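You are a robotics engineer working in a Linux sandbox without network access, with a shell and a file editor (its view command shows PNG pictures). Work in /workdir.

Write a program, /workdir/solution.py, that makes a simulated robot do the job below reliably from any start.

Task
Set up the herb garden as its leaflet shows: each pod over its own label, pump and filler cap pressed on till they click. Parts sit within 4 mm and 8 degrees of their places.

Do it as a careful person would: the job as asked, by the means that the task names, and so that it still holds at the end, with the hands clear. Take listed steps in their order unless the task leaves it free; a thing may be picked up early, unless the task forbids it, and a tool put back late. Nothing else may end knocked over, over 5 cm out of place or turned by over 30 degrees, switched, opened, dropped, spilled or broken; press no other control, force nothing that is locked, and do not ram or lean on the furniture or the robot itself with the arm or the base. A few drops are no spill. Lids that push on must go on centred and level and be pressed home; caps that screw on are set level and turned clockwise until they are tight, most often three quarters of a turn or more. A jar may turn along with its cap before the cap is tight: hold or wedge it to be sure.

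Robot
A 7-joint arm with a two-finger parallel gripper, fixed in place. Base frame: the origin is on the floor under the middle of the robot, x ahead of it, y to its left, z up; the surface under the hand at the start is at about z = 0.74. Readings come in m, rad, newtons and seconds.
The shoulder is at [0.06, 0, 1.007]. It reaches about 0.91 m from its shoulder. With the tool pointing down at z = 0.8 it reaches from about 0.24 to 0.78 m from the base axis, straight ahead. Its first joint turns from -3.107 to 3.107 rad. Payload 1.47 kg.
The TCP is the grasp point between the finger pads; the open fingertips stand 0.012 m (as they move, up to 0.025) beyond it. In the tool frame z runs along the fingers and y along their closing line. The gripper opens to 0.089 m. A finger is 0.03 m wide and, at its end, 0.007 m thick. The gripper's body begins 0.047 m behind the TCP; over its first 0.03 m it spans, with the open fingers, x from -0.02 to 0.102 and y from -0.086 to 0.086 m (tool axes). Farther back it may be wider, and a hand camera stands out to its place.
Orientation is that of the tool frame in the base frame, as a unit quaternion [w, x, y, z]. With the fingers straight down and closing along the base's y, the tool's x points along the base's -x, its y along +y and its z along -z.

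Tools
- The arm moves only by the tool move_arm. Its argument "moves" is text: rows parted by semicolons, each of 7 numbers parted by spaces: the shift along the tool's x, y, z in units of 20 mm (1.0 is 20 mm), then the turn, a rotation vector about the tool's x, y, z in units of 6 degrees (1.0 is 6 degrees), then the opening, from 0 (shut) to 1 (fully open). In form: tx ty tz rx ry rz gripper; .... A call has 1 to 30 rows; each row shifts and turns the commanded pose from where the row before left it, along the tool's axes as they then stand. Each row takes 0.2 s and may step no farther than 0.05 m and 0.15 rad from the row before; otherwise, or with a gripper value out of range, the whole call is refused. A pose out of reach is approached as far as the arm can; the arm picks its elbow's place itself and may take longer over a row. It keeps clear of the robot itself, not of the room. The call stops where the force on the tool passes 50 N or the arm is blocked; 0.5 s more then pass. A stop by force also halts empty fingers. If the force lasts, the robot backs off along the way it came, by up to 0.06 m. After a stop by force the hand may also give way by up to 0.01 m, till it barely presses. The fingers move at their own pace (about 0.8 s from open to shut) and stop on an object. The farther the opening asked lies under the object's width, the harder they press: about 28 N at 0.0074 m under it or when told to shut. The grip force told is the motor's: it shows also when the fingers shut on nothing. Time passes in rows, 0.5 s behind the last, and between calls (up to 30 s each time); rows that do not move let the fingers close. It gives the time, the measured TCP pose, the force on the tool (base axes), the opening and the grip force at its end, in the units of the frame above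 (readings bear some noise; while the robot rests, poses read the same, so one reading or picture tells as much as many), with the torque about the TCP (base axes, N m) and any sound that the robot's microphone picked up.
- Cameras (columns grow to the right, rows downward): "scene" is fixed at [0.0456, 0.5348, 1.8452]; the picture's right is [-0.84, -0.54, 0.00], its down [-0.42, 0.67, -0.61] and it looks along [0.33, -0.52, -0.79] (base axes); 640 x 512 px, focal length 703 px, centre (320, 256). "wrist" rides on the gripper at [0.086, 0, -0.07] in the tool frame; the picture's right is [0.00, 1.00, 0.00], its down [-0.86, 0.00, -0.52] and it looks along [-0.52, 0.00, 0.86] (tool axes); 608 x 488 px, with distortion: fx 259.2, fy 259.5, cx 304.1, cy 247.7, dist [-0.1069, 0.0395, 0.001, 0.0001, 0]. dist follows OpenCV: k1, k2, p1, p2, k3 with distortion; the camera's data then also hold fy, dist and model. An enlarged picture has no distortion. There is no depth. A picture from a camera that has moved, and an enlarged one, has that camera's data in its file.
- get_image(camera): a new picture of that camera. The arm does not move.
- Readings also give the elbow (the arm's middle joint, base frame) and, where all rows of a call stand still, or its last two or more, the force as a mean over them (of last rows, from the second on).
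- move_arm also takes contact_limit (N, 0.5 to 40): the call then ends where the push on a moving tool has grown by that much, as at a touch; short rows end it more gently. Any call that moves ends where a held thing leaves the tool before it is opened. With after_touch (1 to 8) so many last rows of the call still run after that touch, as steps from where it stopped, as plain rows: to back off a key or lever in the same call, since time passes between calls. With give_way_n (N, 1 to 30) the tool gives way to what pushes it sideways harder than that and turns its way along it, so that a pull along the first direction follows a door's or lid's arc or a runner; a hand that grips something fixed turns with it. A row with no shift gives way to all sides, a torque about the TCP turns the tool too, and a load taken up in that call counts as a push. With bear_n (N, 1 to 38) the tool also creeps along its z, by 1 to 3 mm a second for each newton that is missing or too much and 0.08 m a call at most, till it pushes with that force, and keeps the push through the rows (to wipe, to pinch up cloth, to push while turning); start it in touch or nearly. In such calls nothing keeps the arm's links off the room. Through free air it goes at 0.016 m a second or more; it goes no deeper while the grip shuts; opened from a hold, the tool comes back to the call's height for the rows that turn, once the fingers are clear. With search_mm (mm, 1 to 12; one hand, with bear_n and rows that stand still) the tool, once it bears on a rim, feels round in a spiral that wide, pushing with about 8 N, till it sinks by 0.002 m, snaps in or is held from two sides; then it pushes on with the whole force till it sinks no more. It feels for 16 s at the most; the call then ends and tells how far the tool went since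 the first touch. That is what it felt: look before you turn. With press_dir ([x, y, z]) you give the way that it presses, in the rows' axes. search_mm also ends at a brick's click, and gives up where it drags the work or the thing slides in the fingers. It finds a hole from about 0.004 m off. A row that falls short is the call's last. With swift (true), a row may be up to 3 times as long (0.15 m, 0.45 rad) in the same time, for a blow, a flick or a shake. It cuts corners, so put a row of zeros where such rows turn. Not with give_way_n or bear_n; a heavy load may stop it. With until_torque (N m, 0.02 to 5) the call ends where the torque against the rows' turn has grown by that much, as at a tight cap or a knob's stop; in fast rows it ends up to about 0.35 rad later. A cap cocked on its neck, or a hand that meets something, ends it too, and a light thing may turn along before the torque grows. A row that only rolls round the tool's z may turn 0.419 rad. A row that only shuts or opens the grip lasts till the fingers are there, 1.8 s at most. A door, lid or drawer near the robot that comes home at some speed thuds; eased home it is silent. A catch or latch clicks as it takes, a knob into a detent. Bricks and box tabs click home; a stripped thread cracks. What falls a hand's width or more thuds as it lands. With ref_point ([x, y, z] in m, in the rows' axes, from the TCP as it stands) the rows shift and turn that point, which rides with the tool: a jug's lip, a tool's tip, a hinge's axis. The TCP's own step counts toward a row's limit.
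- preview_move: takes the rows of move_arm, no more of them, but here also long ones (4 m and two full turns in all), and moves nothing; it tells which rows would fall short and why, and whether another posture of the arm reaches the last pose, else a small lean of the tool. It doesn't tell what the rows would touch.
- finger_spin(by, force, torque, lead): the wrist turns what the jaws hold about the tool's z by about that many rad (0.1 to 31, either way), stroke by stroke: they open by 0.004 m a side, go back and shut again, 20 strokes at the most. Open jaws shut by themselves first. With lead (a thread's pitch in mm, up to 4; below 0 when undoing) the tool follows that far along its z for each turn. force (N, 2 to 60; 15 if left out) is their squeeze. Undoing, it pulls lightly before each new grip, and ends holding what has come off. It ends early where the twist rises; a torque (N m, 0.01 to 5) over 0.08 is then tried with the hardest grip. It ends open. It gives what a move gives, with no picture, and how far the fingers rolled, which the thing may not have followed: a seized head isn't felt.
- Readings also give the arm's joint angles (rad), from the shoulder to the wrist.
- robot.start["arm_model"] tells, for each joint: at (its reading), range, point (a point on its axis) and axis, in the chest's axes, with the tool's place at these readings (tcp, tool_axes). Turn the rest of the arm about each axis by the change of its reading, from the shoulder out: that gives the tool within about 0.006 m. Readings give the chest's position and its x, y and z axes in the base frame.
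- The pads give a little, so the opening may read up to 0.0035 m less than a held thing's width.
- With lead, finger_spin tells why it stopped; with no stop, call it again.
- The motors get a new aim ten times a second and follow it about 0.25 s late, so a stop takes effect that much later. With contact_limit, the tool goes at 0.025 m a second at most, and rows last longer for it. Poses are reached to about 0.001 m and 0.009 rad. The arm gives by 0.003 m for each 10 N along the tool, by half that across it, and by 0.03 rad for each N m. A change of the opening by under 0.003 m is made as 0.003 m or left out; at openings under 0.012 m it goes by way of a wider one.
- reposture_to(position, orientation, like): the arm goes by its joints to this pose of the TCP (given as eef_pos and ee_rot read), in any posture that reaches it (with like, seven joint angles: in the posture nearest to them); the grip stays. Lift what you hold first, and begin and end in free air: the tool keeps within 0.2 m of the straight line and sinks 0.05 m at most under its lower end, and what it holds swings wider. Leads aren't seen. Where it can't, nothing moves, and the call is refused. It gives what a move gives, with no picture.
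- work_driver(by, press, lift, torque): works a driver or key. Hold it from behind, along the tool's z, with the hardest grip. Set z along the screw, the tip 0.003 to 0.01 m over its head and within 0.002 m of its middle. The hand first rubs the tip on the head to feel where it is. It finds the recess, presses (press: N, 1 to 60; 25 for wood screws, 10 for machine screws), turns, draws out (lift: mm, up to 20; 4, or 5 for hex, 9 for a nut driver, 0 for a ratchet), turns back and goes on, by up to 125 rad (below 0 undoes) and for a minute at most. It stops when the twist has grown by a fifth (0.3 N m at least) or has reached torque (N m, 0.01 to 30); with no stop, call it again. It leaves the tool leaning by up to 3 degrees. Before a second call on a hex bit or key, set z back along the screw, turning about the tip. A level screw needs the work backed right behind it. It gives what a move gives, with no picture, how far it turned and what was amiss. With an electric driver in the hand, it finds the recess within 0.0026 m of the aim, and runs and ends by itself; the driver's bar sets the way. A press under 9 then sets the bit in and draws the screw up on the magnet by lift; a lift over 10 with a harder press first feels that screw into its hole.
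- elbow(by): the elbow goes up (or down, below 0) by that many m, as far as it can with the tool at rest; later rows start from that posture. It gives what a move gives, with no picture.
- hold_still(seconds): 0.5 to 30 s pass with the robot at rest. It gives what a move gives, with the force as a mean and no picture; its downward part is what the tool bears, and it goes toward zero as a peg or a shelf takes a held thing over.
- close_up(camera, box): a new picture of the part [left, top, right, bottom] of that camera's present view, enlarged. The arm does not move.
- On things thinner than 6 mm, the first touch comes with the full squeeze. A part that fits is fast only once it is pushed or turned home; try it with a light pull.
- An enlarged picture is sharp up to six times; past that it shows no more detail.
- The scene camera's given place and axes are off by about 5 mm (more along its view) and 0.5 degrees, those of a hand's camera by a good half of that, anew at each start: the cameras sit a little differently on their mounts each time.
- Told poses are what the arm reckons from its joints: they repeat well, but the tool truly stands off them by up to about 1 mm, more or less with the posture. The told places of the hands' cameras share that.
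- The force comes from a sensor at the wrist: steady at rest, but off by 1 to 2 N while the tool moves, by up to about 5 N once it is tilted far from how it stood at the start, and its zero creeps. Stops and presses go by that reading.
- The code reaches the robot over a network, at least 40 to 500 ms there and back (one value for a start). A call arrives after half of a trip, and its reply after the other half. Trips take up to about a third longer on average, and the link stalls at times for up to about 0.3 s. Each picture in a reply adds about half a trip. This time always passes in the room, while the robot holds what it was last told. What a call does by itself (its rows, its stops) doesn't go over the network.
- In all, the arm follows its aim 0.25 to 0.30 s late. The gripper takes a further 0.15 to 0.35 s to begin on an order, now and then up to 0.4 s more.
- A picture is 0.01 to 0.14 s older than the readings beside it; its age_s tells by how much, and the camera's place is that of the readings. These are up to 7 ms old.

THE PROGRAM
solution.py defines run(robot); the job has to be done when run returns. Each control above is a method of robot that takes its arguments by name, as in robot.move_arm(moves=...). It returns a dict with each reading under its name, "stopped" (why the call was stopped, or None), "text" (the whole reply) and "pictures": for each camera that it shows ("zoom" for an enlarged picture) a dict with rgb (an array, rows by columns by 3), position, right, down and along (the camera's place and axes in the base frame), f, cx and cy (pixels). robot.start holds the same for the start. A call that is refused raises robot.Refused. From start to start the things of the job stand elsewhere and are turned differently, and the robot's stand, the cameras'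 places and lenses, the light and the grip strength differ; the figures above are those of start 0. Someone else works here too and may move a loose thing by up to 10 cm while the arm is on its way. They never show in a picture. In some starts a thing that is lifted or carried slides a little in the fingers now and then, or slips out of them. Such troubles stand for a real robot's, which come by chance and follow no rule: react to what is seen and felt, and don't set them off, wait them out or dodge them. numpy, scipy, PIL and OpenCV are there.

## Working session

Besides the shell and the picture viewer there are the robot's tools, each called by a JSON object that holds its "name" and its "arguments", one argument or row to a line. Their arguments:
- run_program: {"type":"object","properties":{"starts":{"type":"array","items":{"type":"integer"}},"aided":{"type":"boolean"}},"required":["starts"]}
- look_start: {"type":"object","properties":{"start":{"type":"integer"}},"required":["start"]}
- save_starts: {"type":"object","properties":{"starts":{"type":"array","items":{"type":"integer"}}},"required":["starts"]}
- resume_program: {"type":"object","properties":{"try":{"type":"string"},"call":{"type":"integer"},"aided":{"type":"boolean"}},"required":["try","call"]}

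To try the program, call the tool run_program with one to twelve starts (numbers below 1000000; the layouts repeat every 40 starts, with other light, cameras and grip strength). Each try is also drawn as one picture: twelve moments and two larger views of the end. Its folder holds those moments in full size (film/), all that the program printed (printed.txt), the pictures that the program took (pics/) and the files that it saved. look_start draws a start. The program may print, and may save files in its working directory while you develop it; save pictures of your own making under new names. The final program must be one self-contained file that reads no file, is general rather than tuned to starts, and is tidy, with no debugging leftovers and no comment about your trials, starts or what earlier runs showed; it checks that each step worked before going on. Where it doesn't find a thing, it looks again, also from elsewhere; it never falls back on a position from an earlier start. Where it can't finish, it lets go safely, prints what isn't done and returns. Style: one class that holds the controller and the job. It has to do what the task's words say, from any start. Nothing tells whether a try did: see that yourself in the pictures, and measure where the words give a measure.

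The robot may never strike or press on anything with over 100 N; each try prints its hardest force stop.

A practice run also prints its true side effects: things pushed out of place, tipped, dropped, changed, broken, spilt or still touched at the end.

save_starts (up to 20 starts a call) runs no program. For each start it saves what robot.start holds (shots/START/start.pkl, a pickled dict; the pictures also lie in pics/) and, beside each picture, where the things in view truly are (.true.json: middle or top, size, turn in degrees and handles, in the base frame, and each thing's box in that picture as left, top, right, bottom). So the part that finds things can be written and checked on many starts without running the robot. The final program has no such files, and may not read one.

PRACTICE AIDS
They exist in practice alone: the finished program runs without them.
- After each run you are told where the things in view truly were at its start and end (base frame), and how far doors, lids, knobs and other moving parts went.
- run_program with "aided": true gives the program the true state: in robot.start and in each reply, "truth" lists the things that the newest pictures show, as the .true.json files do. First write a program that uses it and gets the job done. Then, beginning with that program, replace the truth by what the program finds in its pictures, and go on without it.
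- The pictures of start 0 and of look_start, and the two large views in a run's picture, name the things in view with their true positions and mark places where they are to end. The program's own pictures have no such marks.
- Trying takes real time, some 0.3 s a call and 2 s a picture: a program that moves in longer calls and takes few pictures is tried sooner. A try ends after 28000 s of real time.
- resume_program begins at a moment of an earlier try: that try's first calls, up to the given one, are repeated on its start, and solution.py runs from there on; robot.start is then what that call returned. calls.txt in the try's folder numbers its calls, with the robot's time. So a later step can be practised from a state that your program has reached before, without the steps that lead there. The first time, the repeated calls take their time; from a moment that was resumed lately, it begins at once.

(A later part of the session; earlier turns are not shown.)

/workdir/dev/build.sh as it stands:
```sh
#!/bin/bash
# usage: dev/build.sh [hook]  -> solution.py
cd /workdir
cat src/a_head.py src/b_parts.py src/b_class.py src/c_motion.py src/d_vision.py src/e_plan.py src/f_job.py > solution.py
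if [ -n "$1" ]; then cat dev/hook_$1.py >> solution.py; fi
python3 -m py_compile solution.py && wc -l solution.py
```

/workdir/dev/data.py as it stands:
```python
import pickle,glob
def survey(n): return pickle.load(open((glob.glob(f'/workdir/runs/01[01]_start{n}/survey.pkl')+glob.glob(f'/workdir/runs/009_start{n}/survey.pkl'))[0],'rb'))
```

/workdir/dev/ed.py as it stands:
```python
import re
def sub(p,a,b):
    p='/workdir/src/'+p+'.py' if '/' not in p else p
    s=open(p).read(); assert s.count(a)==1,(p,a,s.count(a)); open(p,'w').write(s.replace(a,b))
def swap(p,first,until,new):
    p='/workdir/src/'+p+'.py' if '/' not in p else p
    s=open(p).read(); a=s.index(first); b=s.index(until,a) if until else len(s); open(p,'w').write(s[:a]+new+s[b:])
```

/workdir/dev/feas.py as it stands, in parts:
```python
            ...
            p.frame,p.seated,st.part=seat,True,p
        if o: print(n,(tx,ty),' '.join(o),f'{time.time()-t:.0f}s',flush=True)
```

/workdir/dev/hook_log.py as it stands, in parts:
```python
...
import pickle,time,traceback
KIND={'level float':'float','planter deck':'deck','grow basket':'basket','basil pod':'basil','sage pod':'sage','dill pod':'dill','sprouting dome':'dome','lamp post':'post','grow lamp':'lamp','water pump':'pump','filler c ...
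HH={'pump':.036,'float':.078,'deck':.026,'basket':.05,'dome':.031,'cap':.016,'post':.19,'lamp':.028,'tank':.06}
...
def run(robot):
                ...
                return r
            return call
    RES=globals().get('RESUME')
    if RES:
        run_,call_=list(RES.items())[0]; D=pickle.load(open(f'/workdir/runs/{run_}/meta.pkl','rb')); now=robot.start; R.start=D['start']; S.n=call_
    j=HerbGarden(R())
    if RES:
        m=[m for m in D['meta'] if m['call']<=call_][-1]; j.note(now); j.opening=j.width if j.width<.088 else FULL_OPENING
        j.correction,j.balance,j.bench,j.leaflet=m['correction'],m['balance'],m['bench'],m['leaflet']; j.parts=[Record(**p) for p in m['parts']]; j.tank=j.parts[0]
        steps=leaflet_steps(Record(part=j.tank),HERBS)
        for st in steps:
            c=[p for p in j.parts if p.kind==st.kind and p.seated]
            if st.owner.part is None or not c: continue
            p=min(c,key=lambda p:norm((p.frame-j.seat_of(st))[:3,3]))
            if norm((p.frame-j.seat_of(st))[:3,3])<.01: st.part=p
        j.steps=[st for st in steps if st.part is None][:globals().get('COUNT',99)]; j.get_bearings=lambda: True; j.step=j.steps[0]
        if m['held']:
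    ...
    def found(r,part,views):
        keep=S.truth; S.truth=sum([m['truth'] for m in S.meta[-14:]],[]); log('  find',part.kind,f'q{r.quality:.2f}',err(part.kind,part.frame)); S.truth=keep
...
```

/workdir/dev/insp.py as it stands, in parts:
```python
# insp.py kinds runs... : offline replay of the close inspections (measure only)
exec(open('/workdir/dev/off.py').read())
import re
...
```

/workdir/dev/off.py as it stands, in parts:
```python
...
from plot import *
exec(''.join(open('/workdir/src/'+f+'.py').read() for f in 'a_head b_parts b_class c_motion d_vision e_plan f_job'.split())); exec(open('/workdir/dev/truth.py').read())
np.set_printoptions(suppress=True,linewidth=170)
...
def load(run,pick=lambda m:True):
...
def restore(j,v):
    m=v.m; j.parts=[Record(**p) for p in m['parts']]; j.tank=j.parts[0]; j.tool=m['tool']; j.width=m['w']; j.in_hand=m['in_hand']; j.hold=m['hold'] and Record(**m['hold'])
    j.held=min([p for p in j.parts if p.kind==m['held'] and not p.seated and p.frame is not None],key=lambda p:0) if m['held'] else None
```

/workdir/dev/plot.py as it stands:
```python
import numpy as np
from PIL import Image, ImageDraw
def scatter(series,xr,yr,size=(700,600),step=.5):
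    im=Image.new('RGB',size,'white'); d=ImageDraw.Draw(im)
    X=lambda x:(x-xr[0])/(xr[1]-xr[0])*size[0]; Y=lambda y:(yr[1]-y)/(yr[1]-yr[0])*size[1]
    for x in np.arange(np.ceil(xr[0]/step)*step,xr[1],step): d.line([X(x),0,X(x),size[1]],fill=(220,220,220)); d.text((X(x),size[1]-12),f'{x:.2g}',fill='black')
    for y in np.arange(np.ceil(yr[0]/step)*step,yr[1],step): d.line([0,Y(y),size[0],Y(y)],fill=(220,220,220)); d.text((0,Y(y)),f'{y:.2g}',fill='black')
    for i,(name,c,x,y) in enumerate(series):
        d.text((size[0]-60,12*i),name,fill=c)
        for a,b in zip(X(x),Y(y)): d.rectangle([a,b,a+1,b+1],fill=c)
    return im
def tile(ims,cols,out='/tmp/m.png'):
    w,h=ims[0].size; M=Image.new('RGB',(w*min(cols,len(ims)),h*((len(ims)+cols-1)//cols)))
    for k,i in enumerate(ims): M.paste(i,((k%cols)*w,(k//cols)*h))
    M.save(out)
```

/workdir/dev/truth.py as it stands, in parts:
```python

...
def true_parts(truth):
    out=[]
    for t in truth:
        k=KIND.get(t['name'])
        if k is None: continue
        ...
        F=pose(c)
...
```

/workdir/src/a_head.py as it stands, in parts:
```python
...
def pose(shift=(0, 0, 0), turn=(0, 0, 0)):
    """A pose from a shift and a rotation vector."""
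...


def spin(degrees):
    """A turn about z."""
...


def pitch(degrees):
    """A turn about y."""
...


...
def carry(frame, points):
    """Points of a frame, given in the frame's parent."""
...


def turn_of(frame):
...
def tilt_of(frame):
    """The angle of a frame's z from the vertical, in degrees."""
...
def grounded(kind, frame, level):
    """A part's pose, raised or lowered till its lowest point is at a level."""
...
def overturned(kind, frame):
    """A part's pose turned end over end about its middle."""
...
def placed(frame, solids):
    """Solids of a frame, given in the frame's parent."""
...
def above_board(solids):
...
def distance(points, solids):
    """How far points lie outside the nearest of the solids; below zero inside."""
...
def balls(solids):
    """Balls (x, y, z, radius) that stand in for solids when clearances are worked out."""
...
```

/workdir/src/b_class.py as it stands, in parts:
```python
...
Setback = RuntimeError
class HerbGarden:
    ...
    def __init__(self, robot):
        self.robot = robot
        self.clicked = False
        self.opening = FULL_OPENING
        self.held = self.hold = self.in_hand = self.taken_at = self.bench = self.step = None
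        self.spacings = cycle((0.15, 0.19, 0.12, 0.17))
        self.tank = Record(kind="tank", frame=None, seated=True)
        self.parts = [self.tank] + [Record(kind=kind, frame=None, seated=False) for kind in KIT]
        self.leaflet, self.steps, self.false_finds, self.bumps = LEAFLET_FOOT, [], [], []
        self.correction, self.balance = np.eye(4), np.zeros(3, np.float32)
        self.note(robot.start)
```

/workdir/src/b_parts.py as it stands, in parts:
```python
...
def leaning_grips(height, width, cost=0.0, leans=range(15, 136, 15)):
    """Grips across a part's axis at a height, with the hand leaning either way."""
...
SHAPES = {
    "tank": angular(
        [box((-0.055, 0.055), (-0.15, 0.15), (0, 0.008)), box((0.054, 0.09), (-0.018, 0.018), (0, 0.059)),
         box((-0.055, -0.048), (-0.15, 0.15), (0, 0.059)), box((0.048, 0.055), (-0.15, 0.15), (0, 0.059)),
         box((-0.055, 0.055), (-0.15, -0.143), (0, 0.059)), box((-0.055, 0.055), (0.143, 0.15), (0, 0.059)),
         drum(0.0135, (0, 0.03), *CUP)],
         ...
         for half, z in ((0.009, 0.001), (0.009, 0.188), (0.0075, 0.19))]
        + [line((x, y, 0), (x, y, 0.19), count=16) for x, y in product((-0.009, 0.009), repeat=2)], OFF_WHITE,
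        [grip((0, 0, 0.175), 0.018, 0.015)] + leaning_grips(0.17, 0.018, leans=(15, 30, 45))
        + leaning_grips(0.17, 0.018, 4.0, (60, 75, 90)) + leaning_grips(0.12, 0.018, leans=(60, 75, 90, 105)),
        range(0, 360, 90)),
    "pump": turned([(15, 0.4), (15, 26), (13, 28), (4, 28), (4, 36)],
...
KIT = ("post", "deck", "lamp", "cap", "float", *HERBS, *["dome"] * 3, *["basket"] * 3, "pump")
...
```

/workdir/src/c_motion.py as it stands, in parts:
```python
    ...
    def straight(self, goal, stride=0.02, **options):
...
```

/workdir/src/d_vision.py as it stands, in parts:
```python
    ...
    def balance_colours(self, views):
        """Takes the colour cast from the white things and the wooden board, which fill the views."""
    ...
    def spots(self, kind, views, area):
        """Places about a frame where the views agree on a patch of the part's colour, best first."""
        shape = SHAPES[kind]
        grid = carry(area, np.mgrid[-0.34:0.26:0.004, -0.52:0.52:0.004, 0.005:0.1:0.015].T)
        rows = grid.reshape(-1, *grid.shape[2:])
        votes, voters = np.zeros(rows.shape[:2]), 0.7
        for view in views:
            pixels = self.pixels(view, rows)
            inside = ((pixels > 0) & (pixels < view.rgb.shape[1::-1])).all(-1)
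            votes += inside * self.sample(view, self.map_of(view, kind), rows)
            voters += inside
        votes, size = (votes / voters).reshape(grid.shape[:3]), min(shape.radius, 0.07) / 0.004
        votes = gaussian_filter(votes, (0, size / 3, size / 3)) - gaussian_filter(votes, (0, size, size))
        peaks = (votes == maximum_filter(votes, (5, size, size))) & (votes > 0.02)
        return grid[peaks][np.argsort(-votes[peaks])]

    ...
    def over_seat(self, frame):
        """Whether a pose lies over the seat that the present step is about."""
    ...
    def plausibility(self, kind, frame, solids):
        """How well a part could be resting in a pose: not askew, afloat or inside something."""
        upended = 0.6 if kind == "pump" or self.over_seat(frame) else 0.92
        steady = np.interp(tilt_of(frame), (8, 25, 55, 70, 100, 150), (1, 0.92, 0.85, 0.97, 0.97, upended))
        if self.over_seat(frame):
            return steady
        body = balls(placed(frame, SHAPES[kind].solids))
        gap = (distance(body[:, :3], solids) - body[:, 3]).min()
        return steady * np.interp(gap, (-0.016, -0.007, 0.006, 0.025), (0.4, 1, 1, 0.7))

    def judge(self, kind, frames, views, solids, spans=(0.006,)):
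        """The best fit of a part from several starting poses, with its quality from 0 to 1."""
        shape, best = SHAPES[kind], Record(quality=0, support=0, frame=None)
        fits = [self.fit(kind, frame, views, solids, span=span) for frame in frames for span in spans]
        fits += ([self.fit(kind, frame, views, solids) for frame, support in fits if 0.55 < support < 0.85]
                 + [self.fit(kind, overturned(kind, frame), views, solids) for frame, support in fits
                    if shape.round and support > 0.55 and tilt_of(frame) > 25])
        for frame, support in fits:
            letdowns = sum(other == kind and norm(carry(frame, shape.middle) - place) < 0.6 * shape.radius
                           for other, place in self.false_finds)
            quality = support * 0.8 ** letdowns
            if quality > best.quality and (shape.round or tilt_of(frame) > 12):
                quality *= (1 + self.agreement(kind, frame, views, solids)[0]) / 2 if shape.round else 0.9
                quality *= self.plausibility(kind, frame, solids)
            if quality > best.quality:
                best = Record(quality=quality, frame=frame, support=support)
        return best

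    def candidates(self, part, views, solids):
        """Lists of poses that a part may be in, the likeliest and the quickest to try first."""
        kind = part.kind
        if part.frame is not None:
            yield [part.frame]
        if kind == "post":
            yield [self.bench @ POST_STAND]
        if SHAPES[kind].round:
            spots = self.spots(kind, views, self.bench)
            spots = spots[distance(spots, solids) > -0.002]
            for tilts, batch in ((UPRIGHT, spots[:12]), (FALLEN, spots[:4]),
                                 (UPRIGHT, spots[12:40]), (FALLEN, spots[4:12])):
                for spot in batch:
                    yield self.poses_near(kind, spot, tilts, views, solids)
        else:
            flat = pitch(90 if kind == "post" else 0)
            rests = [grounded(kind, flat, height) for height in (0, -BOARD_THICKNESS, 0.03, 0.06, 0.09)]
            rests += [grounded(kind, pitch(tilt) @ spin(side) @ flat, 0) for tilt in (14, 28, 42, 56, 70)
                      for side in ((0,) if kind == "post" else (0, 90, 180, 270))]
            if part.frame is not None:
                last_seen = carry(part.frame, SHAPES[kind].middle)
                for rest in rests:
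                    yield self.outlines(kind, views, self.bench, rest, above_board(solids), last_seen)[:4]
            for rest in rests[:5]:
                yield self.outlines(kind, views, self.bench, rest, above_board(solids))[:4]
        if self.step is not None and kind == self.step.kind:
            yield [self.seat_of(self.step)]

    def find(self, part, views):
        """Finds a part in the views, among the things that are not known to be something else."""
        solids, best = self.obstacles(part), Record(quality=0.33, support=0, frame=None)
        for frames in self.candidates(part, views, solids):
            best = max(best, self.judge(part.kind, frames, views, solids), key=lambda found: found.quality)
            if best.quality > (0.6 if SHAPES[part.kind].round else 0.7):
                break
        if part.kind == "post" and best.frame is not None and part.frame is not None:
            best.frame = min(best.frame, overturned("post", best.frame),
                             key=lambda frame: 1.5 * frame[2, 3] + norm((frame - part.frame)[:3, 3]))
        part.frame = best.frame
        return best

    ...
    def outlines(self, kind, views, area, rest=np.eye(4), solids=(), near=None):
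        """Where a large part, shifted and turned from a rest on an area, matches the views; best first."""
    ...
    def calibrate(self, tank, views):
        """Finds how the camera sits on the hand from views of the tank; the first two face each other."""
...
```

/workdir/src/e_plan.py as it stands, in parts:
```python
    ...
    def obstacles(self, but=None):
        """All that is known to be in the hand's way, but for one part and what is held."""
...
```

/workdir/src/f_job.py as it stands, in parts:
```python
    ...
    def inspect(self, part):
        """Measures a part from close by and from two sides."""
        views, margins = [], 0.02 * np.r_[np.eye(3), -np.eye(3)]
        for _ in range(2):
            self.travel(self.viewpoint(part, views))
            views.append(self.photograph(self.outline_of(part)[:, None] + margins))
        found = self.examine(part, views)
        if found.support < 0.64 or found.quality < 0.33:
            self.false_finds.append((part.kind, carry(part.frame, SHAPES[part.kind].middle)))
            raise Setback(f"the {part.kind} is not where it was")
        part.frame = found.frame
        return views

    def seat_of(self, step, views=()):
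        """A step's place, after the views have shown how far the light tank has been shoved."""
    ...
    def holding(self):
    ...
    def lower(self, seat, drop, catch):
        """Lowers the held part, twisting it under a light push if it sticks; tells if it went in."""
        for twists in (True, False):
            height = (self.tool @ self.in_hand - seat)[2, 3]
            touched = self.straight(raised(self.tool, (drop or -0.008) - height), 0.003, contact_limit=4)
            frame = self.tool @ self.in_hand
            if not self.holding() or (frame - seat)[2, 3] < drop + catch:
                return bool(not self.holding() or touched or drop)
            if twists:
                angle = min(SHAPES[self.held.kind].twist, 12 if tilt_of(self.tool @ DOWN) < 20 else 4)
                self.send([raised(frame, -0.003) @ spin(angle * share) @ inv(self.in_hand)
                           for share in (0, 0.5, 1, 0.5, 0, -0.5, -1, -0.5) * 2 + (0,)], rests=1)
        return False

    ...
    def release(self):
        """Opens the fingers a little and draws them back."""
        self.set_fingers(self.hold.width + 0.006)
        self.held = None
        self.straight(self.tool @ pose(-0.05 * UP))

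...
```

```bash
cd /workdir && for r in 034_start92 024_start16 024_start9; do echo $r; grep -n "== post" -A45 runs/$r/log.txt | cut -d- -f2- | cut -c1-150 | awk '/== lamp/{exit} {print}'; done
```

```text
034_start92
169:== post call 376 sim 991s real 1468s cpu 193s
  inspect post ['q0.90 s0.90'] e[ 0.1 -0.2 -0.1] t0.1/0 yaw0.1 call 380
  plan 0.0 (0.0, 0)
  took s 0.92 w 0.018 20.3 call 385
  grip s 0.28 e[ 0.3 -0.1  0.1] t0.7/0 yaw-0.0 vs plan [-0.4  0.3  0.3] [-0.1  0.5  0. ]
  owner s 0.94 e[-0.6  0.3 -0.2] t0.1/0 yaw0.0
  down to 37.9 F [0.5 0.2 0.7]
  down to 37.9 F [ 0.3 -0.1  0.7]
  grip s 0.53 e[ 0.9  0.4 -0.2] t0.5/0 yaw-0.1 vs plan [-0.4  0.1  0.6] [0.1 0.7 0. ]
  owner s 0.96 e[-0.8 -0.3 -0.2] t0.1/0 yaw-0.0
  down to 37.9 F [0.1 0.1 1.2]
  down to 37.9 F [ 0.2 -0.1  0.9]
  grip s 0.51 e[ 1.5 -0.4  0.3] t0.5/1 yaw0.2 vs plan [-0.4  0.1  0.3] [0.4 1.2 0. ]
  owner s 0.96 e[-0.7 -0.2 -0.2] t0.1/0 yaw-0.0
  down to 37.9 F [0.3 0.  0.5]
  down to 37.3 F [ 0.3 -0.1  0.2]
  grip s 0.37 e[ 2.  -0.3  0.6] t0.5/1 yaw0.2 vs plan [-0.3  0.2  0.7] [0.6 1.4 0. ]
  owner s 0.96 e[-0.7 -0.4 -0.2] t0.1/0 yaw-0.1
  down to 37.5 F [0.4 0.  0.9]
  down to 37.5 F [ 0.4 -0.3  0.5]
  grip s 0.45 e[ 2.4 -0.4  0.3] t0.6/1 yaw0.2 vs plan [-0.3  0.   0.3] [0.6 2.  0. ]
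  owner s 0.96 e[-0.9 -0.7 -0.2] t0.1/0 yaw-0.0
  down to 37.6 F [ 0.6 -0.2  0.4]
  down to 37.5 F [0.4 0.  0.7]
  grip s 0.6 e[-3.8 -0.2 -1.1] t4.9/2 yaw0.2 vs plan [ 0.   0.2 -1.2] [ 0.4 -2.9 -0. ]
  owner s 0.93 e[-0.6 -0.3 -0.2] t0.1/0 yaw0.0
  down to 39.4 F [ 0.3 -0.4  0.7]
  down to 38.9 F [ 0.3 -0.2  0.9]
  grip s 0.41 e[-0.2 -0.3  0.1] t2.6/3 yaw0.2 vs plan [ 0.   0.5 -0.4] [0.4 0.  0. ]
  owner s 0.95 e[-0.6  0.1 -0.1] t0.1/0 yaw0.1
  down to 38.4 F [ 0.7 -0.2  0.5]
  down to 37.7 F [ 0.7 -0.2 -0.3]
  grip s 0.48 e[ 2.  -0.4 -0.4] t0.4/1 yaw0.3 vs plan [ 0.1 -0.  -0.4] [0.5 0.5 0. ]
  owner s 0.96 e[-0.9 -0.2 -0.1] t0.1/0 yaw-0.0
  down to 38.1 F [ 0.7 -0.1  0.6]
  down to 38.2 F [0.5 0.  0.5]
  !!SETBACK the post does not go in call 463
  elbow [-0.04  0.25 -0.66  1.53  0.3   1.67 -2.26] -> [-0.62  0.36  0.    0.8   0.2   2.22 -2.07] call 487
  leaflet [ 0.17   0.03  -0.008] 0.0 views 10
  find post q0.94 e[-0.2 -0.6 -0.3] t0.1/0 yaw0.0
  find lamp q0.92 e[-0.1  0.3  0.1] t0.3/0 yaw0.1
  inspect post ['q0.89 s0.89'] e[-0.1 -0.6 -0.4] t0.2/0 yaw-0.4 call 496
  plan 0.0 (0.0, 0)
  took s 0.92 w 0.018 19.3 call 501
  grip s 0.25 e[ 0.5 -0.1  1.2] t0.4/0 yaw-0.2 vs plan [0.  0.3 0.7] [-0.1  0.8  0. ]
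  owner s 0.94 e[-0.4 -0.2 -0.1] t0.1/0 yaw-0.0
024_start16
184:== post call 422 sim 1038s real 1357s cpu 119s
  inspect post ['q0.84 s0.84'] e[-0.4 -0.8 -0.1] t0.6/0 yaw0.7 call 426
  plan 0.0 (0.0, 1)
  took s 0.87 w 0.018 20.2 call 431
  grip s 0.51 e[ 0.9 -0.9 -0.2] t0.0/0 yaw-0.1 vs plan [ 1.2 -0.4  2.7] [0.  0.2 0. ]
  owner s 0.97 e[-1.7 -0.  -0.2] t0.1/0 yaw0.0
  down to 38.5 F [0.1 0.2 0.5]
  down to 38.5 F [0.2 0.3 0.1]
  grip s 0.53 e[ 2.1 -1.  -0.7] t0.6/1 yaw0.1 vs plan [ 1.2 -0.4  1.8] [0.3 0.1 0. ]
  owner s 0.96 e[-1.7 -0.4 -0.2] t0.1/0 yaw0.0
  down to 39.2 F [ 0.1  0.1 -0.1]
  down to 39.1 F [0.2 0.3 0.1]
  grip s 0.88 e[ 2.4 -0.8 -0.5] t0.3/0 yaw0.2 vs plan [ 1.2 -0.5  2. ] [0.5 0.4 0. ]
  owner s 0.96 e[-1.6 -0.3 -0.2] t0.1/0 yaw0.0
  down to 1.0 F [0.  0.4 0.4]
  inspect post ['q0.84 s0.84'] e[-1.4  6.1  0.2] t3.5/0 yaw0.2 call 460
  owner s 0.95 e[-1.6 -0.4 -0.2] t0.1/0 yaw0.1
  plan 0.0 (0.0, 3)
  took s 0.79 w 0.018 19.3 call 465
  grip s 0.23 e[-0.8 -0.3 -0.9] t5.3/4 yaw0.2 vs plan [ 0.4 -0.2 -2.1] [-0.1 -5.2  0. ]
  owner s 0.97 e[-1.7 -0.3 -0.2] t0.1/0 yaw0.0
  down to 39.1 F [0.2 0.  0.5]
  down to 39.1 F [0.3 0.2 0.3]
  grip s 0.55 e[-0.4 -0.6 -0.4] t1.3/2 yaw-0.1 vs plan [ 0.4  0.2 -1.9] [-0.1 -3.7  0. ]
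  owner s 0.97 e[-1.4  0.2 -0.1] t0.1/0 yaw0.1
  down to 1.2 F [0.3 0.  0.3]
  inspect post ['q0.82 s0.82'] e[-1.1  0.4  0.2] t0.2/0 yaw0.5 call 484
  owner s 0.98 e[-1.6 -0.2 -0.1] t0.1/0 yaw0.1
024_start9
159:== post call 361 sim 986s real 1438s cpu 198s
  inspect post ['q0.95 s0.95'] e[-0.8 -0.1 -0.6] t0.8/0 yaw1.2 call 365
  plan 0.0 (0.0, 1)
  took s 0.89 w 0.018 19.1 call 371
  grip s 0.42 e[ 1.5 -1.2  0.3] t0.1/0 yaw0.6 vs plan [ 0.5  0.4 -0. ] [-0.3 -0.   0. ]
  owner s 0.9 e[-1.9  0.9 -1. ] t0.1/0 yaw0.1
  down to 0.3 F [ 2.5 -0.1  1.3]
  inspect post ['q0.80 s0.80'] e[-2.   7.4  0.6] t3.8/0 yaw0.4 call 386
  owner s 0.92 e[-2.2  0.6 -1. ] t0.1/0 yaw0.2
  plan 0.0 (0.0, 4)
  took s 0.82 w 0.018 19.3 call 391
  grip s 0.51 e[ 1.7 -0.9 -1.2] t4.0/4 yaw-0.7 vs plan [-0.  0. -1.] [-0.3 -3.9  0. ]
  owner s 0.86 e[-1.9  0.9 -1. ] t0.1/0 yaw0.2
  down to 1.8 F [ 1.8 -0.3  1.2]
  inspect post ['q0.71 s0.71'] e[-1.8  7.4  0.7] t3.8/0 yaw0.2 call 403
  owner s 0.92 e[-2.5  0.6 -0.9] t0.1/0 yaw0.2
  plan 0.0 (0.0, 4)
  took s 0.8 w 0.018 19.2 call 408
  grip s 0.93 e[ 0.1 -0.8 -0.5] t4.3/4 yaw0.0 vs plan [ 0.1  0.4 -0.5] [-0.4 -4.3  0. ]
  owner s 0.92 e[-1.5  1.3 -0.9] t0.1/0 yaw0.2
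  down to 1.9 F [ 2.1 -1.2  0.4]
  inspect post ['q0.84 s0.84'] e[-1.5  0.7 -1.5] t0.5/0 yaw0.5 call 422
  owner s 0.93 e[-1.8  1.3 -0.9] t0.1/0 yaw0.1
```

```bash
cd /workdir && cat > /tmp/e.py <<'E'
exec(open('/workdir/dev/ed.py').read())
sub('b_parts',"(x, y, 0.19), count=16)","(x, y, 0.19), count=48)")
sub('b_parts',"""leaning_grips(0.17, 0.018, 4.0, (60, 75, 90)) + leaning_grips(0.12, 0.018, leans=(60, 75, 90, 105)),
        range(0, 360, 90)),""","""leaning_grips(0.17, 0.018, 2.0, range(60, 136, 15))
        + leaning_grips(0.12, 0.018, leans=(60, 75, 90, 105)), range(0, 360, 90)),""")
E
python3 /tmp/e.py; grep -n "find post" runs/025_start5[28]/log.txt | cut -c1-120 | head -20
cat > /tmp/t65.py <<'E'
exec(open('/workdir/dev/off.py').read())
for run in sys.argv[1:]:
  j,V=load(run,lambda m:'sweep' in m['tag'] and not m['tag'].startswith('get_b'))
  groups=[]
  for v in V:
    if groups and v.m['call']-groups[-1][-1].m['call']<12 and len(groups[-1])<10: groups[-1].append(v)
    else: groups.append([v])
  n=0
  for G in groups:
    T=[t for v in G for t in v.m['truth'] if t['name']=='lamp post']
    if not T or T[-1]['tilt']<10: continue
    n+=1
    if n>4: break
    restore(j,G[-1]); j.leaflet=G[-1].m['leaflet']; j.held=None; post=[p for p in j.parts if p.kind=='post'][0]; t=time.time()
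    r=j.find(post,G); print(run,G[0].m['call'],f'q{r.quality:.2f} s{r.support:.2f}',r.frame is not None and (((carry(r.frame,(0,0,.095))-T[-1]['centre'])*1e3).round(0),round(tilt_of(r.frame))),T[-1]['tilt'],f'{time.time()-t:.0f}s',flush=True)
E
python3 /tmp/t65.py 034_start60 & python3 /tmp/t65.py 025_start58; wait
```

```text
runs/025_start52/log.txt:6:  find post q0.92 e[ 0.8  0.1 -0.2] t0.1/0 yaw-0.4
runs/025_start52/log.txt:32:  find post q0.92 e[ 0.7  0.1 -0.3] t0.1/0 yaw-0.2
runs/025_start52/log.txt:68:  find post q0.91 e[1.1 0.2 0. ] t0.1/0 yaw0.1
runs/025_start52/log.txt:95:  find post q0.91 e[0.8 0.2 0.3] t0.0/0 yaw-0.2
runs/025_start52/log.txt:126:  find post q0.91 e[ 1.   0.2 -0.1] t0.1/0 yaw-0.4
runs/025_start52/log.txt:170:  find post q0.90 e[ 0.4 -0.2 -0.5] t0.1/0 yaw-0.3
runs/025_start52/log.txt:199:  find post q0.94 e[ 1.   0.1 -0.2] t0.2/0 yaw0.0
runs/025_start52/log.txt:217:  find post q0.89 e[ 0.9 -0.   0.1] t0.1/0 yaw-0.1
runs/025_start52/log.txt:267:  find post q0.89 e[ 0.7 -0.  -0.3] t0.0/0 yaw-0.5
runs/025_start52/log.txt:284:  find post q0.87 e[ 0.7 -0.1 -0.2] t0.2/0 yaw-0.3
runs/025_start52/log.txt:301:  find post q0.94 e[ 1.   0.1 -0.3] t0.2/0 yaw0.4
runs/025_start58/log.txt:4:  find post q0.93 e[-0.3 -0.2 -0.6] t0.1/0 yaw0.2
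runs/025_start58/log.txt:41:  find post q0.88 e[-0.2 -0.1 -0.4] t0.3/0 yaw-0.3
runs/025_start58/log.txt:66:  find post q0.93 e[-0.2 -0.2 -0.4] t0.1/0 yaw0.2
runs/025_start58/log.txt:104:  find post q0.92 e[-0.1  0.  -0.4] t0.1/0 yaw0.3
runs/025_start58/log.txt:158:  find post q0.93 e[-0.2 -0.1 -0.6] t0.1/0 yaw0.2
runs/025_start58/log.txt:227:  find post q0.56 e[-205.8  815.9 -141.1] t80.2/0 yaw27.0
runs/025_start58/log.txt:232:  find post q0.55 e[-116.6  507.  -153.7] t88.3/0 yaw-35.8
runs/025_start58/log.txt:237:  find post q0.46 e[ -26.6  796.9 -149. ] t94.6/0 yaw-40.0
runs/025_start58/log.txt:241:  find post q0.57 e[114.7 649.9 -98.2] t59.0/0 yaw7.0
034_start60 416 q0.74 s0.85 (array([-0.,  1., -0.]), 98) 98 6s
034_start60 514 q0.73 s0.86 (array([-0.,  2., -0.]), 63) 63 59s
034_start60 555 q0.72 s0.83 (array([ 0.,  0., -1.]), 90) 90 11s
034_start60 587 q0.69 s0.81 (array([ 103., -317.,   46.]), 63) 90 154s
```

```bash
cd /workdir && cat > /tmp/e.py <<'E'
exec(open('/workdir/dev/ed.py').read())
swap('d_vision',"        body = balls(placed(frame, SHAPES[kind].solids))\n","    def judge(",'''        shape = SHAPES[kind]
        body = balls(placed(frame, shape.solids))
        gaps = distance(body[:, :3], solids) - body[:, 3]
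        along = (body[:, :3] - carry(frame, shape.middle))[:, :2] @ frame[:2, :3] @ shape.long_axes[:, -1]
        hover = max(gaps[along > -0.015].min(), gaps[along < 0.015].min())
        return (steady * np.interp(gaps.min(), (-0.016, -0.007), (0.4, 1))
                * np.interp(hover, (0.006, 0.025), (1, 0.7)))

''')
sub('f_job',"""            frame = self.tool @ self.in_hand
            if not self.holding() or""","""            if "blocked" in str(touched):
                raise Setback("the arm is blocked")
            frame = self.tool @ self.in_hand
            if not self.holding() or""")
E
python3 /tmp/e.py; sed -i 's/if n>4: break/if n>6: break/' /tmp/t65.py; timeout 570 python3 /tmp/t65.py 034_start60 &
cat > /tmp/t66.py <<'E'
exec(open('/workdir/dev/off.py').read())
for run in ['034_start61','034_start62','034_start63']:
    j,V=load(run,lambda m:m['tag'].startswith('get_bearings'))
    wide=[v for v in V if 'sweep' in v.m['tag']][-10:]; near=[v for v in V if v.m['call']>wide[-1].m['call']]
    B=wide[0].m['bench']; j.bench=j.tank.frame=B; j.correction=np.eye(4)
    rows=[sorted(r,key=lambda view: abs(carry(inv(B), view.told[:3, 3])[1])) for r in (wide[:5],wide[5:])]
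    wide=rows[0][:1] + rows[1] + rows[0][1:]; j.balance_colours(wide)
    T=np.array([t['centre'] for v in V for t in v.m['truth'] if t['name']=='planter tank'][0])-(.0175,0,.03)
    F,s=j.calibrate(B,wide+near); print(run,round(s,2),((F[:3,3]-T)*1e3).round(1),(j.correction[:3,3]*1e3).round(1),np.degrees(turn_of(j.correction)).round(2),flush=True)
E
python3 /tmp/t66.py; wait
```

```text
034_start61 0.97 [ 0.4  0.8 -0.5] [-3.4  1.1  7.3] [ 0.07 -0.1  -0.14]
034_start62 0.93 [0.1 0.6 0.1] [-2.2 -2.7  1.3] [-0.05 -0.06 -0.09]
034_start63 0.93 [0.9 1.  0.1] [ 0.4 -1.8  1.6] [-0.18  0.32  0.11]
034_start60 416 q0.74 s0.85 (array([-0.,  1., -0.]), 98) 98 6s
034_start60 514 q0.73 s0.86 (array([-0.,  2., -0.]), 63) 63 53s
034_start60 555 q0.72 s0.83 (array([ 0.,  0., -1.]), 90) 90 10s
034_start60 587 q0.55 s0.62 (array([ 120., -312.,    3.]), 87) 90 171s
034_start60 617 q0.59 s0.72 (array([-273.,  399.,   -5.]), 89) 90 155s
034_start60 646 q0.55 s0.63 (array([-170., -582.,    3.]), 96) 90 156s
```

```bash
cd /workdir && cat > /tmp/t61.py <<'E'
exec(open('/workdir/dev/off.py').read())
C=np.array([.766,-.093,.749]); mid=lambda f:carry(f,SHAPES['post'].middle)
for a,b in ((585,609),(616,640)):
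    j,V=load('034_start60',lambda m:a<m['call']<b and 'sweep' in m['tag'])
    restore(j,V[-1]); j.leaflet=V[-1].m['leaflet']; post=[p for p in j.parts if p.kind=='post'][0]; solids=j.obstacles(post)
    rest=grounded('post',pitch(90),-.008)
    F=j.outlines('post',V,j.bench,rest,above_board(solids)); print(len(V),len(F))
    for f in F[:12]:
        r=j.judge('post',[f],V,solids); print('  ',((mid(f)-C)*1e3).round(0),np.degrees(np.arctan2(f[1,2],f[0,2])).round(),round(r.quality,2),round(r.support,2))
E
python3 /tmp/t61.py
```

```text
10 8
   [-272.  391.   -0.] 0.0 0.46 0.56
   [-281.  392.   -0.] 177.0 0.45 0.52
   [-171. -577.   -0.] -93.0 0.52 0.6
   [-177.  699.   -0.] 99.0 0.3 0.35
   [-672.  414.    0.] -162.0 0 0
   [ 122. -308.   -1.] 126.0 0.54 0.61
   [ 121. -307.   -1.] -54.0 0.47 0.54
   [-649. -353.    0.] 147.0 0 0
10 10
   [-279.  394.   -0.] 177.0 0.57 0.65
   [-272.  395.   -0.] -3.0 0.58 0.71
   [ 120. -308.   -1.] 126.0 0.54 0.61
   [ 115. -312.   -1.] -57.0 0.51 0.59
   [-16.   6.  -1.] 90.0 0.29 0.5
   [-210.  -93.   -0.] -90.0 0.53 0.87
   [-1.  1. -1.] 99.0 0.69 0.79
   [-651. -355.    0.] 147.0 0 0
   [-410. -546.   -0.] -129.0 0.38 0.44
   [-413. -548.   -0.] 54.0 0.19 0.4
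```

```bash
cd /workdir && grep -n "== post" -A24 runs/024_start18/log.txt | cut -d- -f2- | cut -c1-170; for f in runs/0{17,18,24,25,34}_*/log.txt; do awk -v f=$(echo $f|cut -d/ -f2) '/^== /{k=$2} /SETBACK.*(has moved|not where|met some)/{c[k]++} END{s=""; for(k in c) s=s" "k":"c[k]; if(s!="") print f,s}' $f; done
```

```text
159:== post call 367 sim 815s real 1273s cpu 133s
  inspect post ['q0.94 s0.94'] e[ 0.2  0.2 -0.1] t0.1/0 yaw0.1 call 371
  plan 0.0 (0.0, 0)
  took s 0.92 w 0.018 20.4 call 377
  grip s 0.55 e[ 0.5  0.1 -0. ] t0.5/0 yaw0.2 vs plan [ 0.7  0.  -0.8] [0.4 0.6 0. ]
  owner s 0.88 e[-0.7 -0.3 -0.1] t0.1/0 yaw-0.1
  down to 0.3 F [0.4 0.  0.8]
  inspect post ['q0.78 s0.78'] e[-0.8  6.8  2.3] t3.5/0 yaw-0.3 call 392
  owner s 0.92 e[-0.5 -0.1 -0.1] t0.1/0 yaw-0.0
  plan 0.0 (0.0, 4)
  took s 0.86 w 0.018 19.9 call 397
  grip s 0.49 e[ 7.1  0.5 -4.7] t0.8/3 yaw-0.0 vs plan [-0.1  0.1 -2.4] [-0.9 -0.2  0. ]
  owner s 0.92 e[-0.3  0.1 -0.1] t0.1/0 yaw0.0
  down to 42.4 F [0.4 0.  0.6]
  down to 42.3 F [0.2 0.1 0.9]
  grip s 0.51 e[25.1  2.2 -9.7] t13.5/4 yaw-0.5 vs plan [-1.1  0.4 -6. ] [-2.2 13.4  0. ]
  owner s 0.93 e[-0.4  0.4 -0.1] t0.1/0 yaw0.1
  down to -4.8 F [0.4 0.3 0. ]
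  inspect post ['q0.49 s0.49'] e[ -4.2 -51.   65.3] t7.6/59 yaw5.3 call 420
  plan 0.0 (0.0, 8)
  !!SETBACK the post has moved call 422
  elbow [-0.25  0.55  0.66  1.25  0.07  1.42 -1.23] -> [ 0.16  0.39 -0.    0.84  0.43  1.93 -1.26] call 438
  leaflet [ 0.18   0.03  -0.008] 0.0 views 10
  find post q0.77 e[-96.6 696.1 -45.3] t76.4/59 yaw31.8
  find lamp q0.84 e[-0.8 -0.3  0.9] t0.4/0 yaw0.5
017_start13  float:5
017_start3  pump:1 dill:4
018_start9  pump:1
024_start18  post:11
024_start42  deck:1
024_start6  basket:1
025_start41  pump:1
025_start43  basket:1 dill:1
025_start52  lamp:10
025_start53  float:2
025_start58  post:11
034_start60  post:15
034_start61  pump:12
034_start62  pump:7
034_start88  dome:1
034_start92  basket:1
```

```bash
cd /workdir && cat > /tmp/e.py <<'E'
exec(open('/workdir/dev/ed.py').read())
sub('b_class',"[Record(kind=kind, frame=None, seated=False) for kind in KIT]","[Record(kind=kind, frame=None, trusted=None, seated=False) for kind in KIT]")
sub('d_vision',"""            if part.frame is not None:
                last_seen = carry(part.frame, SHAPES[kind].middle)
""","""            if part.trusted is not None:
                last_seen = carry(part.trusted, SHAPES[kind].middle)
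""")
sub('d_vision',"for tilt in (14, 28, 42, 56, 70)\n                      for side","\n                      for tilt in (14, 28, 42, 56, 70, 90) for side")
sub('d_vision',"""        if part.kind == "post" and best.frame is not None and part.frame is not None:
            best.frame = min(best.frame, overturned("post", best.frame),
                             key=lambda frame: 1.5 * frame[2, 3] + norm((frame - part.frame)[:3, 3]))
""","""        if part.trusted is None:
            part.trusted = best.frame
        if part.kind == "post" and best.frame is not None:
            best.frame = min(best.frame, overturned("post", best.frame),
                             key=lambda frame: 1.5 * frame[2, 3] + norm((frame - part.trusted)[:3, 3]))
""")
sub('f_job',"        part.frame = found.frame\n        return views","        part.frame = part.trusted = found.frame\n        return views")
sub('f_job',"        self.held = None\n        self.straight(self.tool @ pose(-0.05","        self.held.trusted, self.held = self.held.frame, None\n        self.straight(self.tool @ pose(-0.05")
sub('d_vision',"flat, 0) \n","flat, 0)\n")
sub('/workdir/dev/hook_log.py',"j.parts=[Record(**p) for p in m['parts']]","j.parts=[Record(**{'trusted':p['frame'],**p}) for p in m['parts']]")
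sub('/workdir/dev/off.py',"j.parts=[Record(**p) for p in m['parts']]","j.parts=[Record(**{'trusted':p['frame'],**p}) for p in m['parts']]")
E
python3 /tmp/e.py; grep -n "rests" src/d_vision.py; awk 'length>110{print FILENAME": "FNR}' src/*.py; sed -n 545,556p runs/034_start60/calls.txt | cut -c1-140; dev/resume.sh 034_start60 553 2 6
```

```text
221:            rests = [grounded(kind, flat, height) for height in (0, -BOARD_THICKNESS, 0.03, 0.06, 0.09)]
222:            rests += [grounded(kind, pitch(tilt) @ spin(side) @ flat, 0)
226:                for rest in rests:
228:            for rest in rests[:5]:
src/d_vision.py: 223
src/f_job.py: 71
545 1382.9 s move_arm
546 1383.1 s close_up
547 1387.5 s move_arm
548 1389.1 s move_arm
549 1390.4 s move_arm
550 1392.1 s move_arm
551 1393.4 s move_arm
552 1394.7 s move_arm
553 1401.6 s move_arm
554 1403.3 s move_arm
555 1403.5 s close_up
556 1406.2 s move_arm
1515 solution.py
```

```bash
cd /workdir && sed -n 220,225p src/d_vision.py; sed -n 69,72p src/f_job.py
```

```text
            flat = pitch(90 if kind == "post" else 0)
            rests = [grounded(kind, flat, height) for height in (0, -BOARD_THICKNESS, 0.03, 0.06, 0.09)]
            rests += [grounded(kind, pitch(tilt) @ spin(side) @ flat, 0)
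                      for tilt in (14, 28, 42, 56, 70, 90) for side in ((0,) if kind == "post" else (0, 90, 180, 270))]
            if part.trusted is not None:
                last_seen = carry(part.trusted, SHAPES[kind].middle)
        kind, solids, frames = part.kind, self.obstacles(part), [part.frame]
        if SHAPES[kind].round:
            frames += [self.seat_of(self.step) if self.over_seat(part.frame) else overturned(kind, part.frame)]
        found = self.judge(kind, frames, views, solids, (0.0025, 0.006))
```

{"name": "resume_program", "arguments": {
  "try": "034_start60",
  "call": 553,
  "aided": true
}}

```text
start 60: the program ran to its end; ended at 1874 s after 153 calls; force stops 0; side effects: none; picture: runs/035_start60/film.png
truly, at the start (base frame, m): level float middle [0.373, -0.452, 0.787], turned 69.0 degrees; planter deck middle [0.43, -0.098, 0.761], turned -105.0 degrees; grow basket middle [0.407, 0.174, 0.773], turned 94.0 degrees; basil pod middle [0.678, 0.092, 0.775], turned 102.0 degrees; sprouting dome middle [0.376, 0.101, 0.764], turned -107.0 degrees; grow basket middle [0.494, 0.212, 0.773], turned -31.0 degrees; sage pod middle [0.763, 0.074, 0.76], turned -11.0 degrees; sprouting dome middle [0.503, 0.115, 0.764], turned -90.0 degrees; grow basket middle [0.605, 0.176, 0.773], turned 42.0 degrees; dill pod middle [0.721, 0.169, 0.775], turned -2.0 degrees; sprouting dome middle [0.587, 0.092, 0.764], turned -121.0 degrees; lamp post middle [0.508, -0.32, 0.843], turned -90.0 degrees; grow lamp middle [0.618, -0.389, 0.762], turned 0.0 degrees; water pump middle [0.397, -0.302, 0.766], turned -6.0 degrees; filler cap middle [0.547, -0.487, 0.756], turned -63.0 degrees; garden kit board middle [0.548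, -0.12, 0.756], turned -90.0 degrees
truly, at the end (base frame, m): level float middle [0.635, -0.236, 0.795], turned 175.0 degrees; planter deck middle [0.609, -0.12, 0.813], turned -90.0 degrees; grow basket middle [0.609, -0.165, 0.793], turned 49.0 degrees; basil pod middle [0.608, -0.025, 0.799], turned 76.0 degrees; sprouting dome middle [0.609, -0.165, 0.825], turned -61.0 degrees; grow basket middle [0.609, -0.095, 0.793], turned 134.0 degrees; sage pod middle [0.61, -0.095, 0.799], turned 45.0 degrees; sprouting dome middle [0.61, -0.094, 0.825], turned 135.0 degrees; grow basket middle [0.609, -0.025, 0.793], turned 117.0 degrees; dill pod middle [0.609, -0.164, 0.799], turned -29.0 degrees; sprouting dome middle [0.609, -0.025, 0.825], turned -49.0 degrees; lamp post middle [0.679, -0.12, 0.865], turned -180.0 degrees; grow lamp middle [0.639, -0.12, 0.951], turned -90.0 degrees; filler cap middle [0.589, -0.232, 0.814], turned -153.0 degrees; planter tank middle [0.626, -0.12, 0.778], turned -90.0 degrees; garden kit board middle [0.548, -0.12, 0.756], turned -90.0 degrees
Looking again: the post is not where it was.
Looking again: the hand met something by the post.
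Looking again: the hand met something by the post.
The herb garden is set up.
```

```bash
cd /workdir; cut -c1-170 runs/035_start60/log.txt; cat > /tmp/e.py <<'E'
exec(open('/workdir/dev/ed.py').read())
sub('d_vision',"""            rests += [grounded(kind, pitch(tilt) @ spin(side) @ flat, 0)
                      for tilt in (14, 28, 42, 56, 70, 90) for side in ((0,) if kind == "post" else (0, 90, 180, 270))]
""","""            rests += [grounded(kind, pitch(tilt) @ spin(side) @ flat, 0) for tilt in (14, 28, 42, 56, 70, 90)
                      for side in ((0,) if kind == "post" else (0, 90, 180, 270))]
""")
sub('f_job',"""            frames += [self.seat_of(self.step) if self.over_seat(part.frame) else overturned(kind, part.frame)]
""","""            other = self.seat_of(self.step) if self.over_seat(part.frame) else overturned(kind, part.frame)
            frames.append(other)
""")
E
python3 /tmp/e.py; awk 'length>110{print FILENAME": "FNR}' src/*.py
```

```text
== post call 553 sim 1402s real 0s cpu 1s
labels [] 0s
== post call 553 sim 1402s real 0s cpu 1s
  !!SETBACK the post is not where it was call 557
  leaflet [ 0.184  0.03  -0.008] 3.0 views 10
  find post q0.73 e[-0.   0.5 -0.9] t89.8/90 yaw-13.5
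  find lamp q0.96 e[ 0.1  0.7 -0.7] t0.4/0 yaw0.1
  inspect post ['q0.78 s0.89'] e[ 0.  -0.3  0.1] t90.0/90 yaw7.5 call 584
  plan inf False
  detour inf False
  detour 6.1 (1.34, 45, 0)
  approach stop [-0.5  1.1  7.7] F [1.2 0.1 0.5] call 587
  !!SETBACK the hand met something by the post call 587
  elbow [ 0.    0.19 -0.86  1.83  0.07  0.77  0.74] -> [-0.76  0.2  -0.04  1.21 -0.1   1.32  0.82] call 592
  elbow [-0.36 -0.35  0.73  2.11 -0.07  1.17  1.97] -> [ 0.48 -0.15  0.02  1.52 -0.31  1.68  2.06] call 600
  leaflet [ 0.182  0.03  -0.008] 3.0 views 10
  find post q0.72 e[-0.1  0.  -0.3] t90.2/90 yaw4.8
  find lamp q0.89 e[-0.1  0.9 -0.2] t0.3/0 yaw0.0
  inspect post ['q0.73 s0.84'] e[ 0.1  0.1 -0.4] t90.1/90 yaw0.4 call 618
  plan inf False
  detour inf False
  detour 10.6 (1.34, 45, 0)
  approach stop [-0.7  0.3  8.4] F [ 0.4 -0.2  0.7] call 621
  !!SETBACK the hand met something by the post call 621
  elbow [ 0.6   1.16 -0.66  1.1  -0.2   1.08  1.76] -> [ 0.37  0.54 -0.04  0.78 -0.8   1.87  1.5 ] call 624
  leaflet [ 0.184  0.03  -0.008] 1.5 views 10
  find post q0.71 e[-0.   0.3 -0.9] t89.8/90 yaw-14.4
  find lamp q0.94 e[-0.2  0.9  0. ] t0.2/0 yaw0.1
  inspect post ['q0.80 s0.91'] e[ 0.2 -0.4  0.1] t90.0/90 yaw14.2 call 650
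  plan inf False
  detour inf False
  detour 6.5 (1.72, 30, 0)
  took s 0.86 w 0.0179 17.8 call 656
  inspect post ['q0.88 s0.88'] e[ 0.1 -0.2 -0.4] t0.1/0 yaw0.1 call 665
  plan 0.0 (0.0, 0)
  took s 0.94 w 0.0179 19.8 call 670
  grip s 0.53 e[-0.9 -0.5  0.3] t0.0/0 yaw-0.2 vs plan [ 0.7 -0.3 -0. ] [ 0.2 -0.2 -0. ]
  owner s 0.93 e[-0.8  0.5 -0.4] t0.1/0 yaw0.1
  down to -0.5 F [ 1.  -0.3  0.5]
  inspect post ['q0.90 s0.90'] e[-0.9  0.5 -0.5] t0.1/0 yaw0.1 call 684
  owner s 0.96 e[-0.8  0.3 -0.4] t0.1/0 yaw0.0
== lamp call 684 sim 1815s real 514s cpu 168s
  inspect lamp ['q0.94 s0.94'] e[-0.   0.5 -0.5] t0.5/0 yaw-0.0 call 689
  plan 0.6 (0.0, 1)
  took s 0.82 w 0.0242 27.6 call 695
  grip s 0.47 e[-0.6 -0.3  0.2] t0.7/0 yaw-0.5 vs plan [ 0.1 -0.4  0.4] [-0.8  0.3 -0. ]
  owner s 0.87 e[-0.7  0.6 -0.4] t0.1/0 yaw0.1
  down to 0.2 F [ 0.9 -0.2  0.4]
  inspect lamp ['q0.96 s0.96'] e[-0.1  0.3 -0.4] t2.5/3 yaw0.0 call 705
  owner s 0.9 e[ 1.2  0.6 -0.4] t0.1/1 yaw0.1
end call 706 581s
```

```bash
cd /workdir && dev/build.sh && cp solution.py dev/sol_v036.py
```

```text
1412 solution.py
```

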